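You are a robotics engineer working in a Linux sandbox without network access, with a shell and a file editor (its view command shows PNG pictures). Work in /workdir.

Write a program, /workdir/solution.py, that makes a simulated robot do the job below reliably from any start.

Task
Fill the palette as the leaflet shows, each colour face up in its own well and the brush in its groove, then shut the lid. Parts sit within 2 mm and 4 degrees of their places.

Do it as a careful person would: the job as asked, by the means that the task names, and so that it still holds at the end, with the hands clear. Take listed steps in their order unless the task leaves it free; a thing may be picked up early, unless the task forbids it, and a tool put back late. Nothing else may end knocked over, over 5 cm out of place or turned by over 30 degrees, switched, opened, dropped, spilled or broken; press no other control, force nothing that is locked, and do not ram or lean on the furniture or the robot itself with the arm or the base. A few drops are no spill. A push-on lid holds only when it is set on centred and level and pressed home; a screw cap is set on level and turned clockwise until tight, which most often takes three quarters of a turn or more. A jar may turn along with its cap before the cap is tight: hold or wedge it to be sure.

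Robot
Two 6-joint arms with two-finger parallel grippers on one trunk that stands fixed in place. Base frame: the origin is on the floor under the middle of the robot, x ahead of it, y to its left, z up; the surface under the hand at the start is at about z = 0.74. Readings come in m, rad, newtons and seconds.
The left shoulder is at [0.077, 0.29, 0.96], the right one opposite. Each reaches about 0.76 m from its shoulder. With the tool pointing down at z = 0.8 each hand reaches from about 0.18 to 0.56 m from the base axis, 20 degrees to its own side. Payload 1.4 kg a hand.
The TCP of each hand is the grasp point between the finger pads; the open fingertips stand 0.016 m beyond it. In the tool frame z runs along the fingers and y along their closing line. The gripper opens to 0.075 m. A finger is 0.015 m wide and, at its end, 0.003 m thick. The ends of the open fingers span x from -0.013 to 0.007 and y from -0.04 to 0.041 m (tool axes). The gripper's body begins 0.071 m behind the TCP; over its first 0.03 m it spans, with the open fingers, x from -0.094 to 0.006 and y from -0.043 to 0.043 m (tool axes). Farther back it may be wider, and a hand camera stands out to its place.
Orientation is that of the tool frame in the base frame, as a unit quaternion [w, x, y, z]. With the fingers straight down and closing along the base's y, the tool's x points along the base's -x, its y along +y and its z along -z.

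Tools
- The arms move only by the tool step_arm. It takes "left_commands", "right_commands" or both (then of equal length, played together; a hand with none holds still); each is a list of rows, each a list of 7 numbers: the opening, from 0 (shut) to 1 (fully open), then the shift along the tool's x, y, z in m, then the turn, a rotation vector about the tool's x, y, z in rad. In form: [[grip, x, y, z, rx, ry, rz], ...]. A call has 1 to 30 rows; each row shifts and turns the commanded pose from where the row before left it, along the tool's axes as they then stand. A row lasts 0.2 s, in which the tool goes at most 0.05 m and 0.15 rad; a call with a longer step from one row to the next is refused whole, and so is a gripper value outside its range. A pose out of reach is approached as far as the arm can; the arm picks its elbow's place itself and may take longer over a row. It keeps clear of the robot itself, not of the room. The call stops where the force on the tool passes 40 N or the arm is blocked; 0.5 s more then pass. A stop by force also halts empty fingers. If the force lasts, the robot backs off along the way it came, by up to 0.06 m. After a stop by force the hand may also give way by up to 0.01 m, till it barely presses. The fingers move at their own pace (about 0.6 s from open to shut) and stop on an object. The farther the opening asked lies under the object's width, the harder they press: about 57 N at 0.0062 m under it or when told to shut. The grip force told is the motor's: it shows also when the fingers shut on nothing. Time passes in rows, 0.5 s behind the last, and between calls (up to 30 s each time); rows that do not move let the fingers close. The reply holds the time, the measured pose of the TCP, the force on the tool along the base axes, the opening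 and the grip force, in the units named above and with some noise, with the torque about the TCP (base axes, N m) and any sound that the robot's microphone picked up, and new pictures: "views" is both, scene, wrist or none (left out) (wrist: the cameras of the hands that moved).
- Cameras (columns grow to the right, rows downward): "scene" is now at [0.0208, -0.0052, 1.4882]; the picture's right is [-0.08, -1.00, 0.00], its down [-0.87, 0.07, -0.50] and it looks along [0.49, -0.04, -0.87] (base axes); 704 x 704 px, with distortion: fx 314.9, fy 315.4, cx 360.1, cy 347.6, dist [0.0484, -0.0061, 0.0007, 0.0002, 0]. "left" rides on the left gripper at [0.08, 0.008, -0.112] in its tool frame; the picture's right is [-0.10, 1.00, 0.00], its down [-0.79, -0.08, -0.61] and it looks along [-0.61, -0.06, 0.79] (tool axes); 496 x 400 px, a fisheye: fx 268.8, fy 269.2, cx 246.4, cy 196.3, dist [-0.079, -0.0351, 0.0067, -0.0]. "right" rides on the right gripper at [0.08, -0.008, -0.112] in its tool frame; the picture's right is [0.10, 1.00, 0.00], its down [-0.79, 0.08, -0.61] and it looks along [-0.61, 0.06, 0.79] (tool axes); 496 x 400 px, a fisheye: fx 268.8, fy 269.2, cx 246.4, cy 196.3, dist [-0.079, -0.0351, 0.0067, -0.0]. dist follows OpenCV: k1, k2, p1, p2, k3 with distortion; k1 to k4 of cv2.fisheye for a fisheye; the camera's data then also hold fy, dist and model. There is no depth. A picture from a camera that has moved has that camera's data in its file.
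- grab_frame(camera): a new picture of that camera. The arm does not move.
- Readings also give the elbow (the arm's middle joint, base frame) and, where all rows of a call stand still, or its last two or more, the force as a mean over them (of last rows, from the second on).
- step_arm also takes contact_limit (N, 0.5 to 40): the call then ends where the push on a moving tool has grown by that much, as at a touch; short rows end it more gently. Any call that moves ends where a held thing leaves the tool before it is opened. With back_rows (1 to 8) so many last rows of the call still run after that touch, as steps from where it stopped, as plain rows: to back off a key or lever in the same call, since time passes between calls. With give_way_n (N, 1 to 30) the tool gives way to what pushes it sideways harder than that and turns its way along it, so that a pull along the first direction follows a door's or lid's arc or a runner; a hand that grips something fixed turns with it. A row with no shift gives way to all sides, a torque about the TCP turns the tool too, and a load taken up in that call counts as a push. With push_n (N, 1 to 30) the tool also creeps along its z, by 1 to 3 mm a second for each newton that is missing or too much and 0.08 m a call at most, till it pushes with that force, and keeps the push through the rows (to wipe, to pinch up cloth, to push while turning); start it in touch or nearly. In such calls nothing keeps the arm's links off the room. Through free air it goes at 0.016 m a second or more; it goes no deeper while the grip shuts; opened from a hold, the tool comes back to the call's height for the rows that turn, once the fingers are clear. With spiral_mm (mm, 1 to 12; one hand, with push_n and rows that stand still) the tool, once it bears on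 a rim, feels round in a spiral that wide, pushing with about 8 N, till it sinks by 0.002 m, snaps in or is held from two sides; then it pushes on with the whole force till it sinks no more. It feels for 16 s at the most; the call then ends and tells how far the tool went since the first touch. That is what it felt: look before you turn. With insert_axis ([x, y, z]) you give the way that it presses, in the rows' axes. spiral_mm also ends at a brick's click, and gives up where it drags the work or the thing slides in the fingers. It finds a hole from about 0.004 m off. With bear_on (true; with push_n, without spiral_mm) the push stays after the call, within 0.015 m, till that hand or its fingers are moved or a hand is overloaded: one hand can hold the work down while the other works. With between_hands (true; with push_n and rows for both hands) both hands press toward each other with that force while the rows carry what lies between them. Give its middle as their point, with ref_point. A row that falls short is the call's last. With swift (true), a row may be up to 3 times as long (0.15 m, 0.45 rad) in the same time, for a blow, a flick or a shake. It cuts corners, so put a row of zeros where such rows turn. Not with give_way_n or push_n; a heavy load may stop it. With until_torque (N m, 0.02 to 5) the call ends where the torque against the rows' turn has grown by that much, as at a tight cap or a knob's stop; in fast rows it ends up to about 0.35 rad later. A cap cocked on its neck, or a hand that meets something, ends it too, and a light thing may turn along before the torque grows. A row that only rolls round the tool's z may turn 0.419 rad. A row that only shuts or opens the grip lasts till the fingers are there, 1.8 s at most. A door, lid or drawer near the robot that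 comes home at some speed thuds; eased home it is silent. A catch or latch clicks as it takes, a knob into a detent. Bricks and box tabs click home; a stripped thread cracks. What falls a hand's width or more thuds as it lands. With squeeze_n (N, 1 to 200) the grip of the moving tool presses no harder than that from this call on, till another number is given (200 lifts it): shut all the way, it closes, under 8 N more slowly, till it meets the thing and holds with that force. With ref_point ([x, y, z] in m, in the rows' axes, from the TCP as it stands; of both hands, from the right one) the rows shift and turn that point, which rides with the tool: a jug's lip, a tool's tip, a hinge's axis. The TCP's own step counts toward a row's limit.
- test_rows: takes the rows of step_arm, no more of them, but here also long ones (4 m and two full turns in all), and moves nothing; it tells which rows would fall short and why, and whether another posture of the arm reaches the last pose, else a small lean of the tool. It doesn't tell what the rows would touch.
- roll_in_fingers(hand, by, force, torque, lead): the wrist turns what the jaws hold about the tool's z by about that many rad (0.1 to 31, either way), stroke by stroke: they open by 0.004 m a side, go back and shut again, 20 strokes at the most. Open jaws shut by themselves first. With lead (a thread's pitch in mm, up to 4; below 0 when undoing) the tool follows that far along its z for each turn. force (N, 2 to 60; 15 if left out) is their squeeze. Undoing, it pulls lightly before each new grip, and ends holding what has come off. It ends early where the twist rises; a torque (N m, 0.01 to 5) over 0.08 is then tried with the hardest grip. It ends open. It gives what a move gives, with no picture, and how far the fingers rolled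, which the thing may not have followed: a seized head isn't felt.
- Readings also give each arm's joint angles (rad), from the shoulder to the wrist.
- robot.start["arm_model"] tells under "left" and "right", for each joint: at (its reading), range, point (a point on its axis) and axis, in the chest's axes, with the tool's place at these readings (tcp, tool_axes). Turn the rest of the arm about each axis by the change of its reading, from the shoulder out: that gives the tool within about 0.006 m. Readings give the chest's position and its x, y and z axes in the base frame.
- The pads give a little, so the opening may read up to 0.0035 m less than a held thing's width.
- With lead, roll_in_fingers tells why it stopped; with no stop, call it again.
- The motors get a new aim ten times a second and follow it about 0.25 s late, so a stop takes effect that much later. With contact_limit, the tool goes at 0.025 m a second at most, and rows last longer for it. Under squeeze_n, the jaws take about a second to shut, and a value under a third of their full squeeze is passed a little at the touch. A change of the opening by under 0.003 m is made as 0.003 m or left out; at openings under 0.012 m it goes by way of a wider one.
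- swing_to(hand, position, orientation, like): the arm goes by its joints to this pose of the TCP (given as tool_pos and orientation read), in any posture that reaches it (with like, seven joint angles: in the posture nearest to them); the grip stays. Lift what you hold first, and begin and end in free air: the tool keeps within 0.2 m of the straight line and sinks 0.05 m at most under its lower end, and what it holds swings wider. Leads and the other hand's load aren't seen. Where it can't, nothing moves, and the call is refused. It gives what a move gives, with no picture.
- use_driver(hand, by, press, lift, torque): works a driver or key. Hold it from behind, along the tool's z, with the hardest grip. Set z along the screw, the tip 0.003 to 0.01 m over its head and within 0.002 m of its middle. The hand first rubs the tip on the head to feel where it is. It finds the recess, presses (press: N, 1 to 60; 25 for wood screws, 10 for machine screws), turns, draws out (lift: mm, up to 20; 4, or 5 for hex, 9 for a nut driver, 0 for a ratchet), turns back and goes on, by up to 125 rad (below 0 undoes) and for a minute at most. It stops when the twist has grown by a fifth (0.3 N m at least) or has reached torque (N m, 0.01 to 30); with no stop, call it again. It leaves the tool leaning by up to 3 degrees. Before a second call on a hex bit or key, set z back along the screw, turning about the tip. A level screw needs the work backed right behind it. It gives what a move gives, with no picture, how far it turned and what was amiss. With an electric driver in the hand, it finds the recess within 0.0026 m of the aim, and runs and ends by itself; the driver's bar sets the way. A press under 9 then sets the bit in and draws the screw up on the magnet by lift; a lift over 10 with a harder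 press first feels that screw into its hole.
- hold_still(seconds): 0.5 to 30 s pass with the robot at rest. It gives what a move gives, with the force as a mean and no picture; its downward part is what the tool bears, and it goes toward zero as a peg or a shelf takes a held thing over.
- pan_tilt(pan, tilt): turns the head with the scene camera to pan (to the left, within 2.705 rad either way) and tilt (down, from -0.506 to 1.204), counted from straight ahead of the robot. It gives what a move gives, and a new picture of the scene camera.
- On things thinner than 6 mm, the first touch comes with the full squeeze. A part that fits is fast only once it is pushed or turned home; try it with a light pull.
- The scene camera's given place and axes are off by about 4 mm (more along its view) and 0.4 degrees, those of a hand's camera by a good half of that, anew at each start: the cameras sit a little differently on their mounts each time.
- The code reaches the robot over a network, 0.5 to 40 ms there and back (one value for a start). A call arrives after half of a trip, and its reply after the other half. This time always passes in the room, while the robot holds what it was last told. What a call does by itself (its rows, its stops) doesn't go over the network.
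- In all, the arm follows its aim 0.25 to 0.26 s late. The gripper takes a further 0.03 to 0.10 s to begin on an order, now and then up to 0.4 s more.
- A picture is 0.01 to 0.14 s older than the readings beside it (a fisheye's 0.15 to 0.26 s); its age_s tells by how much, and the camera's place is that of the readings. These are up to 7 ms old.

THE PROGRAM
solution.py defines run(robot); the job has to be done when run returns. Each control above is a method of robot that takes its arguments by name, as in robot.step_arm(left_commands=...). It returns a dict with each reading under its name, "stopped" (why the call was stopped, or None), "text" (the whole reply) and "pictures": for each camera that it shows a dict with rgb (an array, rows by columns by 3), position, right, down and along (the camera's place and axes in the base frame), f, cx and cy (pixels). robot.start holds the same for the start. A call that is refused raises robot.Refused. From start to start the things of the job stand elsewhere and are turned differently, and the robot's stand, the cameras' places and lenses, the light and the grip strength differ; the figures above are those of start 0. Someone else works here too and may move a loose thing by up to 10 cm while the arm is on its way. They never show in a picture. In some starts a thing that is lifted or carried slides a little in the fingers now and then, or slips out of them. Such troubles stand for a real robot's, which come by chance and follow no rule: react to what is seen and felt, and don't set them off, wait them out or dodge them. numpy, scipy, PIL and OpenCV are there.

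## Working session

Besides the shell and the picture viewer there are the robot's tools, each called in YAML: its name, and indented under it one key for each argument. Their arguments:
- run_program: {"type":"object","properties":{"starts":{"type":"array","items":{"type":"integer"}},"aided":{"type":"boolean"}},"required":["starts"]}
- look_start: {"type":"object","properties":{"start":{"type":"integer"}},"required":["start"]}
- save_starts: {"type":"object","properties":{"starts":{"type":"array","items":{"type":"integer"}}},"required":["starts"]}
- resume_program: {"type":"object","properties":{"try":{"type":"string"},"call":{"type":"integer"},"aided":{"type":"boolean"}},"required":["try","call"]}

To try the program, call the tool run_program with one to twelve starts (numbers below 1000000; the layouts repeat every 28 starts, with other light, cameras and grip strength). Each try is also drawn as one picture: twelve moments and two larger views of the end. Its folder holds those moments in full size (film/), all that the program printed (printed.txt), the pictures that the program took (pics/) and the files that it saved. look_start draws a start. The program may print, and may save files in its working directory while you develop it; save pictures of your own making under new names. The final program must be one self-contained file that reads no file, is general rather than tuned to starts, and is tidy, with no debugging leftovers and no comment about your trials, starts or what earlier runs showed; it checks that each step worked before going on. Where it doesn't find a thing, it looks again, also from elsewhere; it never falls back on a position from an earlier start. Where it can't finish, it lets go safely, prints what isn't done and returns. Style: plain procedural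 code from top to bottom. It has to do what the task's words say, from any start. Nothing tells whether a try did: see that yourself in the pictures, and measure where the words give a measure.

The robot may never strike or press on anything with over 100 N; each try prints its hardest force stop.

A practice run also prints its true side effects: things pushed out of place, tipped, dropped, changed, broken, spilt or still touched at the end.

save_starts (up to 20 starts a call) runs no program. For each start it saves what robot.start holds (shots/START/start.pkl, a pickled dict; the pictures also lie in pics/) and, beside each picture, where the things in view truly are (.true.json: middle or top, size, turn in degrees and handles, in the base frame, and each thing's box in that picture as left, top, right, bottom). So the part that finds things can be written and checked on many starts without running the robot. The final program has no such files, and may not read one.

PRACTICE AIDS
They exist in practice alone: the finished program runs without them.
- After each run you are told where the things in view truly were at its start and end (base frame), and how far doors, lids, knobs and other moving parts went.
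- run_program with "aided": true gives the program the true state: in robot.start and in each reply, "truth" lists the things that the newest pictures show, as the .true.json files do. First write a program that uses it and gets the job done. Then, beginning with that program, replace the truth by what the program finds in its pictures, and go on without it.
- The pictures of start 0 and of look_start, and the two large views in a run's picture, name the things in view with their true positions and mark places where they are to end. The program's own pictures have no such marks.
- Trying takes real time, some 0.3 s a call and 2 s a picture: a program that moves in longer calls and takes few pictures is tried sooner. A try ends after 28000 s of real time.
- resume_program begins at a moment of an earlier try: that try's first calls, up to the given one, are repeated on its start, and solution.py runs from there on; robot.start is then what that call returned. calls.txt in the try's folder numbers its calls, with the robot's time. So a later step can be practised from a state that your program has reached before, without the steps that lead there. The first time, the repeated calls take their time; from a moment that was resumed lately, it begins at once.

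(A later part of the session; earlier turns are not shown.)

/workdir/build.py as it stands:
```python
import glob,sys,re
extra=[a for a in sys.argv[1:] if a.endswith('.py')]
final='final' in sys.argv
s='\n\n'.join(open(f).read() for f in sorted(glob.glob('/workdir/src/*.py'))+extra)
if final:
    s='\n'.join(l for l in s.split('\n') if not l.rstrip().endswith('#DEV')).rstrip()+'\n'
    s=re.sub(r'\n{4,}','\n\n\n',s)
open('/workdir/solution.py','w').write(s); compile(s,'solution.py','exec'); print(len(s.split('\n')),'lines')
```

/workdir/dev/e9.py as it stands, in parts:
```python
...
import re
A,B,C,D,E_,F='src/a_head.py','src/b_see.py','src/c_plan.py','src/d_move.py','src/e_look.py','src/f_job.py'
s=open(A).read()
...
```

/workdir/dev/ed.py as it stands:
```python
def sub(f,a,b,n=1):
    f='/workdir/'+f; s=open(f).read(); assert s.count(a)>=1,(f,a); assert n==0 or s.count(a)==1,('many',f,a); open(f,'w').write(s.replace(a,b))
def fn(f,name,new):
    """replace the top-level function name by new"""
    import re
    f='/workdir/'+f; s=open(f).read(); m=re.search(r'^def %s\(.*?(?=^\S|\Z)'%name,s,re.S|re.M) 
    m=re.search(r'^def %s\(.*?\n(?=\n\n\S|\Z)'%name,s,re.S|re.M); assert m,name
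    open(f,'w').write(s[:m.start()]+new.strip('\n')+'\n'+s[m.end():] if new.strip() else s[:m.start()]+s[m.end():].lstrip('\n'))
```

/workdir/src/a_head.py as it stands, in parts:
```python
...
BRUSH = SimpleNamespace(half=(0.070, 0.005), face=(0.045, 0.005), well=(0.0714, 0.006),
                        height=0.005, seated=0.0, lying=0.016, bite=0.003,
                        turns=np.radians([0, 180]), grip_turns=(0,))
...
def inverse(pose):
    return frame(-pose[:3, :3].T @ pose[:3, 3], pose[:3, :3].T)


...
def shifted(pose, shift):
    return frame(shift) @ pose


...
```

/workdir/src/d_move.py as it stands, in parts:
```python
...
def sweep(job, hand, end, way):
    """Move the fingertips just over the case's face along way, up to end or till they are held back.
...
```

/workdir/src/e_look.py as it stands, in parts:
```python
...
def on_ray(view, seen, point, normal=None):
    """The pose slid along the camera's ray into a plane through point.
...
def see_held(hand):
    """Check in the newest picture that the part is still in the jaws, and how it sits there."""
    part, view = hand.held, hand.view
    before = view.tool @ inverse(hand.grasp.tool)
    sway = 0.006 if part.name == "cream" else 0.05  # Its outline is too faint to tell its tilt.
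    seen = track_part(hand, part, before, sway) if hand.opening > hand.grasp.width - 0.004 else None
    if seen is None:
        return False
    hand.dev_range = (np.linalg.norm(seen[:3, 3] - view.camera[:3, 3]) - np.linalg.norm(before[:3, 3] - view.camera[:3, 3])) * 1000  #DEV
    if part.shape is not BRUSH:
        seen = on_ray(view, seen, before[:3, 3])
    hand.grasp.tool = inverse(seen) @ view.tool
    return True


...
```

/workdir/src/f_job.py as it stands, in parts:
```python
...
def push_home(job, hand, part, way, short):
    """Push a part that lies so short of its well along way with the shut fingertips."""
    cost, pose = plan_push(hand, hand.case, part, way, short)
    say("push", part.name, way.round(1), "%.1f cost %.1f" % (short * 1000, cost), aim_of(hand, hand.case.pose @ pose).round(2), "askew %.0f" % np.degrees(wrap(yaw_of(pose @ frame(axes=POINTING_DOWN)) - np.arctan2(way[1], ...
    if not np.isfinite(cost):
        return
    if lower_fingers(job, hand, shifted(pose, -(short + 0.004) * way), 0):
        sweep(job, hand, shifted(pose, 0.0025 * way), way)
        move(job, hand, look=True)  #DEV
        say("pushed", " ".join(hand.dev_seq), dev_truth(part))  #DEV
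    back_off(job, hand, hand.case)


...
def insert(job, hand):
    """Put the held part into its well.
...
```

```bash
cd /workdir && cat > dev/e11.py <<'E'
import sys; sys.path.insert(0,'dev')
from ed import *
sub('src/f_job.py','sweep(job, hand, shifted(pose, 0.0025 * way), way)','sweep(job, hand, shifted(pose, 0.005 * way), way)')
sub('src/e_look.py','''    if part.shape is not BRUSH:
        seen = on_ray(view, seen, before[:3, 3])
    hand.grasp.tool = inverse(seen) @ view.tool
''','''    hand.grasp.tool = inverse(on_ray(view, seen, before[:3, 3])) @ view.tool
''')
E
python dev/e11.py && python build.py && cat > dev/sum.sh <<'E'
#!/bin/bash
# usage: sum.sh RUNNO : one-screen summary of the irregular events
for d in runs/$1_start*; do
  echo "--- $d goes $(grep -c ' == ' $d/dev.txt) stops $(grep -c 'stop \[' $d/dev.txt) pushes $(grep -c ' push ' $d/dev.txt) $(cat $d/printed.txt | head -3 | cut -c1-150)"
  grep -E "infeas|NO |BAD|SLIP|STOP|no plan|  ! |PULL|NOT" $d/dev.txt | grep -v "heard: click" | cut -c1-140
  grep "seated?" $d/dev.txt | grep -vE "TRUTH \[[^]]* -1\.\] tilt 0|brush.*TRUTH \[[^]]* -?0\.\]" | cut -c1-170
done
E
chmod +x dev/sum.sh; dev/sum.sh 023; sed -n 1,400p src/b_see.py
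```

```text
1728 lines
--- runs/023_start11 goes 18 stops 3 pushes 6 
#7 PULL left 1.3436602233518264 [-47.89 -53.50 13.82 | 0.0 170.0 0.0]
#51 entry infeasible
#58 NO TOUCH
#157 seated? yellow 1.00 [-0.62 -1.62 3.34 | -11.1 -0.3 -0.3] pinned [-0.98  2.2 ] TRUTH [ 0. -3.  1.] tilt 11
#162 seated? yellow 1.00 [-0.56 -0.55 3.28 | -10.8 -0.0 0.2] pinned [-0.86  3.24] TRUTH [ 0. -2.  1.] tilt 10
#167 seated? yellow 1.00 [-0.75 -0.51 3.19 | -10.7 -0.5 -0.6] pinned [-1.13  3.11] TRUTH [ 0. -2.  1.] tilt 10
--- runs/023_start13 goes 16 stops 5 pushes 4 
#8 PULL right 5.157988528024856 [32.77 16.00 13.53 | 173.9 0.0 -46.6]
#125 seated? teal 1.00 [-2.33 -1.36 0.86 | -6.8 -9.5 0.0] pinned [-3.47 -1.65] TRUTH [ 1. -2.  2.] tilt 11
--- runs/023_start16 goes 14 stops 2 pushes 4 
#185 seated? brush 0.96 [3.09 3.24 0.00 | -0.0 -0.0 3.5] eye [   7. -136.  128.] 0.78 TRUTH [3. 0. 2.] tilt 15
--- runs/023_start22 goes 13 stops 2 pushes 3 
#7 PULL right 1.2235028674719466 [-31.00 -4.84 13.93 | -116.4 116.4 20.5]
# ---------------------------------------------------------------- cameras

def given_camera(picture):
    axes = np.array([picture["right"], picture["down"], picture["along"]], float).T
    u, _, v = np.linalg.svd(axes)
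    return frame(picture["position"], u @ v)


def project(view, points):
    """The pixels at which the view shows these points of the base frame."""
    lens = view.picture
    k = lens["dist"]
    x, y, z = carry(inverse(view.camera), points).T
    if lens.get("model") == "fisheye":
        radius = np.hypot(x, y) + 1e-12
        angle = np.minimum(np.arctan2(radius, z), 1.3)
        scale = angle * np.polyval([k[3], k[2], k[1], k[0], 1], angle ** 2) / radius
        u, v = x * scale, y * scale
    else:
        x, y = x / np.maximum(z, 0.05), y / np.maximum(z, 0.05)
        r2 = np.minimum(x * x + y * y, 4.0)
        scale = np.polyval([k[4], k[1], k[0], 1], r2)
        u = x * scale + 2 * k[2] * x * y + k[3] * (r2 + 2 * x * x)
        v = y * scale + 2 * k[3] * x * y + k[2] * (r2 + 2 * y * y)
    return np.c_[lens["f"] * u + lens["cx"], lens.get("fy", lens["f"]) * v + lens["cy"]]


def sample(image, pixels):
    pixels = pixels.astype(np.float32)
    return cv2.remap(image, pixels[..., 0], pixels[..., 1], cv2.INTER_LINEAR)


def top_view(view, middle, half, pitch):
    """The picture laid onto the level plane through middle: columns along x, rows along y."""
    xs = middle[0] + np.arange(-half[0], half[0], pitch)
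    ys = middle[1] + np.arange(-half[1], half[1], pitch)
    pixels = project(view, box_points(xs, ys, [middle[2]])).reshape(len(ys), len(xs), 2)
    return sample(view.rgb, pixels), (sample(view.free, pixels) > 0.99).astype(np.float32), xs, ys


def table_white(view):
    """The table's colour in this view, taken as the middling hue of its bright part."""
    top, seen, _, _ = top_view(view, (0.42, 0.0, TABLE_Z), (0.24, 0.5), 0.005)
    colours = top[seen > 0]
    level = colours.mean(1)
    plain = np.ptp(colours, axis=1) < 0.35 * level
    bright = plain & (level >= np.percentile(level[plain], 45))
    unclipped = bright & (colours.max(1) < 250)
    use = unclipped if unclipped.sum() > 0.1 * bright.sum() else bright
    return np.median(colours[use] / level[use, None], 0) * np.median(level[bright])


def head_view(picture):
    rgb = picture["rgb"].astype(np.float32)
    view = SimpleNamespace(picture=picture, camera=given_camera(picture), rgb=rgb,
                           free=np.ones(rgb.shape[:2], np.float32), near=False)
    view.rgb = rgb / table_white(view).astype(np.float32)
    return view


def blank_out(free, view, points, margin):
    """Mark what a convex body with these corners hides."""
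    hull = cv2.convexHull(np.round(project(view, points) * 8).astype(np.int32))
    cv2.fillConvexPoly(free, hull, 0, shift=3)
    cv2.polylines(free, [hull], True, 0, 2 * margin, shift=3)


def finger_thickness(back):
    return np.interp(back, [0, 0.02, 0.034, 0.08], [0.0022, 0.006, 0.0105, 0.028])


def finger_rear(back):
    return np.interp(back, [0, 0.02, 0.07, 0.08], [TIP_BACK, -0.0205, -0.075, -0.075])


def finger_points(opening, side, backs):
    """Corners of a finger's sections, so far back from its end, in the tool frame."""
    return np.vstack([box_points([TIP_FRONT, finger_rear(back)],
                                 side * (opening / 2 + np.array([0, finger_thickness(back)])),
                                 [TIP_END - back]) for back in backs])


def hand_view(hand, picture):
    """A hand camera's picture, placed by its calibrated mount, with the gripper masked."""
    tool, opening = hand.reading, hand.opening
    rgb = picture["rgb"].astype(np.float32) / hand.white
    view = SimpleNamespace(picture=picture, camera=tool @ hand.mount, tool=tool, rgb=rgb,
                           opening=opening, near=True)
    rows, columns = np.indices(rgb.shape[:2])
    in_lens = np.hypot(columns - picture["cx"], rows - picture["cy"]) < 0.86 * picture["f"]
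    view.free = in_lens.astype(np.float32)
    for side in (-1, 1):
        for backs in ((0, 0.02), (0.02, 0.034), (0.034, 0.055, 0.08)):
            blank_out(view.free, view, carry(tool, finger_points(opening, side, backs)), 1)
    body = box_points([-0.094, 0.008], np.linspace(-0.07, 0.07, 5), [-0.064, -0.13])
    blank_out(view.free, view, carry(tool, body), 2)
    return view


def body_points(shape):
    rim = outline(shape, shape.half)[0] if shape is ROUND else box_points(
        [-shape.half[0], shape.half[0]], [-shape.half[1], shape.half[1]], [0])
    top = shape.height if shape is BRUSH else 0.0
    return np.vstack([rim + UP * top, rim - UP * shape.height])


# ---------------------------------------------------------------- finding things roughly

def hue_and_saturation(rgb):
    rgb = np.asarray(rgb, np.float32)
    a = rgb[..., 0] - (rgb[..., 1] + rgb[..., 2]) / 2
    b = 0.866 * (rgb[..., 1] - rgb[..., 2])
    return np.degrees(np.arctan2(b, a)), np.hypot(a, b) / (rgb.mean(-1) + 0.02)


def likeness(view, rgb, part):
    """From 0 to 1, how much each pixel looks like the part's colour."""
    hue, saturation = hue_and_saturation(rgb)
    own_hue, own_saturation = hue_and_saturation(part.colour)
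    level = rgb.mean(-1) / np.mean(part.colour)
    if part.name == "cream":
        warm = (rgb[..., 0] - rgb[..., 2]) / (rgb.mean(-1) + 0.02)
        fits = np.interp(level, [0.55, 0.9], [0, 1]) * np.interp(warm, [-0.03, 0.08], [0.6, 1])
        if view.near:
            fits = np.maximum(0.7 * fits, np.interp(level, [0.25, 0.45], [0, 1]) * np.interp(warm, [0.04, 0.1], [0, 1]))
        return fits * np.interp(saturation, [0.3, 0.4], [1, 0])
    fits = np.interp(abs(wrap(hue - own_hue, 360)), [10, 19], [1, 0])
    fits *= np.interp(saturation / own_saturation, [0.35, 0.6, 1.9, 2.5], [0, 1, 1, 0])
    if view.near:
        return fits * np.interp(level * saturation / own_saturation, [0.15, 0.55], [0, 1])
    return fits * np.interp(level, [0.5, 0.7, 1.35, 1.7], [0.15, 1, 1, 0])


def stencil_grid(radius, pitch, yaw):
    steps = np.arange(-int(radius / pitch) - 1, int(radius / pitch) + 2) * pitch
    x, y = np.meshgrid(steps, steps)
    return x * np.cos(yaw) + y * np.sin(yaw), y * np.cos(yaw) - x * np.sin(yaw)


def slide(image, stencil):
    return cv2.filter2D(image.astype(np.float32), -1, stencil.astype(np.float32),
                        borderType=cv2.BORDER_CONSTANT)


def spot_part(view, part, middle, half, yaws, skip=None):
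    """Best match of the part's shape and colour near middle, as (score, pose)."""
    shape = part.shape
    pitch = 0.0015 if view.near else 0.002
    border = shape.half[0] + 0.01
    top, seen, xs, ys = top_view(view, middle, np.add(half, border), pitch)
    like = likeness(view, top, part) * seen
    allowed = (abs(xs - middle[0]) <= half[0]) & (abs(ys - middle[1]) <= half[1])[:, None]
    if skip is not None:
        allowed &= ~skip(*np.meshgrid(xs, ys))
    best = (0.0, None)
    for yaw in ([0.0] if shape is ROUND else yaws):
        x, y = stencil_grid(np.hypot(*shape.face) + 0.012, pitch, yaw)
        inside = covers(shape, np.subtract(shape.face, 0.001), x, y)
        around = covers(shape, np.add(shape.face, 0.008), x, y)
        around &= ~covers(shape, np.add(shape.face, 0.002), x, y)
        score = slide(like, inside) / np.maximum(slide(seen, inside), 0.6 * inside.sum())
        score -= slide(like, around) / np.maximum(slide(seen, around), 0.3 * around.sum())
        score = cv2.GaussianBlur(score, (0, 0), 0.7) * allowed
        row, column = np.unravel_index(score.argmax(), score.shape)
        if score[row, column] > best[0]:
            best = (score[row, column], flat_frame(xs[column], ys[row], middle[2], yaw))
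    return best


def spot_case(view, parts, middle, half, yaws, free=None):
    """Best correlation with a drawing of the case as it should be now, as (score, pose)."""
    pitch = 0.003
    masked = SimpleNamespace(**{**vars(view), "free": view.free if free is None else free})
    top, seen, xs, ys = top_view(masked, middle, np.add(half, 0.13), pitch)
    top = cv2.split(top * seen[..., None])
    squares = sum(channel ** 2 for channel in top)
    allowed = (abs(xs - middle[0]) <= half[0]) & (abs(ys - middle[1]) <= half[1])[:, None]
    best = (0.0, None)
    for yaw in yaws:
        x, y = stencil_grid(np.hypot(*CASE_HALF), pitch, yaw)
        area = covers(OBLONG, CASE_HALF, x, y)
        drawing = np.ones(x.shape + (3,)) * CASE_COLOUR
        for part in parts:
            dx, dy = x - part.well[0], y - part.well[1]
            drawing[covers(part.shape, part.shape.well, dx, dy)] = WELL_COLOUR
            if part.placed:
                drawing[covers(part.shape, part.shape.face, dx, dy)] = part.colour
        drawing = cv2.split(cv2.GaussianBlur(drawing, (0, 0), 0.7) * area[..., None])
        count = np.maximum(slide(seen, area), 1)
        shared = 0
        spread_top = slide(squares, area)
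        spread_drawing = slide(seen, sum(channel ** 2 for channel in drawing))
        for real, drawn in zip(top, drawing):
            sum_real, sum_drawn = slide(real, area), slide(seen, drawn)
            shared = shared + slide(real, drawn) - sum_real * sum_drawn / count
            spread_top -= sum_real ** 2 / count
            spread_drawing -= sum_drawn ** 2 / count
        score = shared / np.sqrt(np.maximum(spread_top, 1) * np.maximum(spread_drawing, 1))
        score *= allowed * np.minimum(count / (0.45 * area.sum()), 1)
        row, column = np.unravel_index(score.argmax(), score.shape)
        if score[row, column] > best[0]:
            best = (score[row, column], flat_frame(xs[column], ys[row], middle[2], yaw))
    return best


def free_spots(view, case, part):
    """Bare places on the table on which the part stands out, the best first, and their costs."""
    top, _, xs, ys = top_view(view, (0.38, 0, TABLE_Z), (0.19, 0.38), 0.004)
    top = cv2.medianBlur(top, 5)
    size = int(2 * (part.shape.half[0] + 0.025) / 0.004)
    window = cv2.getStructuringElement(cv2.MORPH_ELLIPSE, (size, size))
    busy = (cv2.dilate(top, window) - cv2.erode(top, window)).max(-1)
    x, y = np.meshgrid(xs, ys)
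    from_case = abs(carry(inverse(case.pose), np.stack([x, y, 0 * x], -1))[..., :2]) - CASE_HALF
    costs = 12 * busy + 3 * likeness(SimpleNamespace(near=True), top, part) + 0.3 * hue_and_saturation(top)[1]
    costs += 100 * np.maximum(0.06 + part.shape.half[0] - from_case.max(-1), 0)
    costs += 100 * np.maximum(abs(x - 0.34) - 0.055, 0) + (y / 0.2) ** 2
    spots, costs = np.c_[x[::4, ::4].ravel(), y[::4, ::4].ravel()], costs[::4, ::4].ravel()
    best = np.argsort(costs)[:70]
    return spots[best], costs[best]


def clutter(view, part, tools, width):
    """For each pose of the tool, how much the ground under its open fingers differs from the rest."""
    def colours(points):
        return sample(view.rgb, project(view, points)[None])[0]

    ring = outline(part.shape, np.add(part.shape.half, 0.01))[0]
    ground = np.median(colours(carry(part.pose, ring)), 0)
    outward = width / 2 + np.array([0.006, 0.008, 0.010, 0.012])
    feet = box_points([-0.005, 0.002, 0.009], np.r_[-outward, outward], [TIP[2]])
    under = colours(np.vstack([carry(tool, feet) for tool in tools])).reshape(len(tools), -1, 3)
    return np.clip(abs(under - ground).max(-1) / ground.mean() - 0.08, 0, 0.25).mean(1)


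# ---------------------------------------------------------------- fitting outlines

def edge_set(points, normals, signal, free, weight=1.0, vote=1.0):
    """Outline points at which the colour, weighed by signal, falls along the normals.

    Without a signal, any change of colour counts. The points pull at a fit with their
    weight, and count with their vote when it is judged.
    """
    return SimpleNamespace(points=points, normals=normals, signal=signal, free=free, weight=weight, vote=vote)


def find_edges(view, pose, edges, reach):
    """Look across each outline point for the steepest step.

    Gives the points that the view shows, with the step's pixel, direction and weight.
    """
    points = carry(pose, edges.points)
    normals = edges.normals @ pose[:3, :3].T
    at = project(view, points)
    facing = np.where(abs(edges.normals[:, 2:]) < 1e-6, pose[:3, 2], points - view.camera[:3, 3])
    tangent = unit(project(view, points + 1e-4 * unit(np.cross(facing, normals))) - at)
    across = np.c_[tangent[:, 1], -tangent[:, 0]]
    across *= np.sign(((project(view, points + 1e-4 * normals) - at) * across).sum(1))[:, None]
    steps = np.arange(-reach - 1, reach + 1.01, 0.25)
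    line = at[:, None] + steps[:, None] * across[:, None]
    profile = sum(sample(view.rgb, line + side * tangent[:, None]) for side in (-0.7, 0, 0.7)) / 3
    if edges.signal is None:
        fall = np.linalg.norm(np.sqrt(profile[:, :-6]) - np.sqrt(profile[:, 6:]), axis=2)
    else:
        fall = (profile[:, :-6] - profile[:, 6:]) @ edges.signal
    open_line = sample(edges.free, line)[:, 3:-3] > 0.5
    fall = fall * open_line
    steps = steps[3:-3]
    index = np.arange(len(at))
    peak = np.clip(fall.argmax(1), 1, len(steps) - 2)
    before, top, after = (fall[index, peak + shift] for shift in (-1, 0, 1))
    fine = np.clip(0.5 * (before - after) / np.minimum(before - 2 * top + after, -1e-9), -1, 1)
    found = at + (steps[peak] + 0.25 * fine)[:, None] * across
    shown = open_line[:, abs(steps) <= 1].all(1)
    if not shown.any():
        return edges.points[shown], found[shown], across[shown], top[shown]
    strong = np.clip(top / max(np.percentile(top[shown], 75), 0.03) * 2 - 0.4, 0, 1)
    strong *= (top >= before) & (top >= after)
    return edges.points[shown], found[shown], across[shown], (strong * edges.weight)[shown]


def fit_pose(view, pose, edge_sets, reaches, slack, near=0.8):
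    """Move pose until its outlines lie on the picture's edges, as (pose, share that are near).

    edge_sets(pose) lists the outlines. slack is the doubt of the first pose: shifts
    along and turns about its own axes.
    """
    first, stiffness, share = pose, 1 / np.square(slack), 0.0
    for reach in reaches:
        sets = edge_sets(pose)
        found = [find_edges(view, pose, edges, reach) for edges in sets]
        votes = np.repeat([edges.vote for edges in sets], [len(shown) for shown, *_ in found])
        points, pixels, across, strength = (np.concatenate(column) for column in zip(*found))
        if np.count_nonzero(strength) < 8:
            return pose, 0.0
        for scale in np.array([0.5, 0.3, 0.2, 0.2]) * reach:
            at = project(view, carry(pose, points))
            miss = ((pixels - at) * across).sum(1)
            slope = np.array([((project(view, carry(pose, points + 1e-5 * axis)) - at) * across).sum(1)
                              for axis in np.eye(3)]).T / 1e-5
            slope = np.c_[slope, np.cross(points, slope)]
            weight = strength / (1 + (miss / scale) ** 2) ** 2 / (0.5 * reach) ** 2 / 0.3
            moved = inverse(first) @ pose
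            moved = np.r_[moved[:3, 3], Rotation.from_matrix(moved[:3, :3]).as_rotvec()]
            step = np.linalg.solve(slope.T @ (slope * weight[:, None]) + np.diag(stiffness),
                                   slope.T @ (miss * weight) - stiffness * moved)
            pose = pose @ frame(step[:3], turn(step[3:]))
        share = np.average((abs(miss) < near) & (strength > 0), weights=votes)
    return pose, share


def colour_signal(part):
    """Weights of red, green and blue that tell the part's face from all greys."""
    if part.name == "cream":
        return np.array([0.8, 0.3, -0.7])
    return unit(np.array(part.colour) - np.mean(part.colour))


def part_edges(view, part, pose, free, weight=1.0, by_colour=True):
    """The part's outlines in its own frame."""
    shape = part.shape
    if shape is not BRUSH:
        signal = colour_signal(part) if by_colour else None
        return [edge_set(*outline(shape, shape.face, 0.0015), signal, free, weight)]
    eye = carry(inverse(pose), view.camera[:3, 3])
    toward = unit(eye * [0, 1, 1])
    beside = np.cross([1, 0, 0], toward)
    radius, reach = shape.face[1], shape.face[0]
    along = np.outer(np.arange(-reach + 0.004, reach - 0.003, 0.002), [1, 0, 0])
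    sets = [edge_set(along + side * radius * beside, np.tile(side * beside, (len(along), 1)),
                     colour_signal(part), free, weight) for side in (-1, 1)]
    arc = radius * np.array([np.cos(a) * toward + np.sin(a) * beside for a in np.linspace(-0.5, 0.5, 5)])
    for end in (-1, 1):
        sets.append(edge_set(arc + [end * reach, 0, 0], np.tile([end, 0.0, 0.0], (len(arc), 1)),
                             (0.1, -0.7, 0.9), free, 4 * weight))
    return sets


def fit_part(view, part, pose, reaches, sway=0.05, by_colour=True):
    """Fit the part's outline, taking its tilt in pose to be good within sway."""
    slack = (0.02, 0.02, 0.02, 1e-4 if part.shape is BRUSH else sway, sway, 1e-4 if part.shape is ROUND else 0.3)
    return fit_pose(view, pose, lambda now: part_edges(view, part, now, view.free, 1.0, by_colour), reaches, slack)


def fit_case(view, parts, pose, reaches, free=None):
    """Fit the empty wells, the case's rim and, less trusted, the pans that are in."""
    free = view.free if free is None else free

    def edge_sets(now):
        beside_parts, sets = free.copy(), []
        for part in parts:
            if part.placed:
                seat = seat_of(part)
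                blank_out(beside_parts, view, carry(now @ seat, body_points(part.shape)), 1)
                for edges in [] if part.shape is BRUSH else part_edges(view, part, now @ seat, free, 0.1):
                    edges.points = carry(seat, edges.points)
                    sets.append(edges)
        for part in parts:
            if not part.placed:
                points, normals = outline(part.shape, part.shape.well)
                sets.append(edge_set(points + [*part.well, 0], normals, (-0.4, -0.3, -0.3), beside_parts))
        rim = outline(OBLONG, CASE_HALF, 0.005)
        return sets + [edge_set(*rim, (0.7, -0.1, 0.2), beside_parts, 0.4, 0.3)]

    return fit_pose(view, pose, edge_sets, reaches, (0.02, 0.02, 0.02, 0.1, 0.1, 0.3), near=1.5)


def finger_edges(opening, free):
    """The outlines of the fingers' ends as their camera sees them, in the tool frame."""
    points, normals = [], []
    for side in (-1, 1):
        for back in np.arange(0.002, 0.034, 0.001):
            outer = np.polyval([253.6, -10.04, 0.288, 0.0022], back)
            points.append([TIP_FRONT, side * (opening / 2 + outer), TIP_END - back])
            normals.append([0, side, 0.2])
            if back < 0.02:
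                points.append([np.polyval([8.9, -1, TIP_BACK], back), side * opening / 2, TIP_END - back])
                normals.append([0, -side, 0.01])
        for outer in (0.0008, 0.0011, 0.0014):
            points.append([TIP_FRONT, side * (opening / 2 + outer), TIP_END])
            normals.append([0, 0, 1])
    return [edge_set(np.array(points), np.array(normals), (-0.4, -0.3, -0.3), free)]


def fit_mount(hand, view):
    """Where the camera truly sits on the gripper, as (mount, share of the outline that fits)."""
    dark = SimpleNamespace(**{**vars(view), "rgb": np.log(view.rgb + 0.25)})
    edges = finger_edges(view.opening, np.ones_like(view.free))
    tool, share = fit_pose(dark, view.tool, lambda now: edges, (9, 7, 5, 3, 2, 1.5, 1.5),
                           (0.01, 0.01, 0.01, 0.001, 0.001, 0.001))
    return inverse(tool) @ view.camera, share
```

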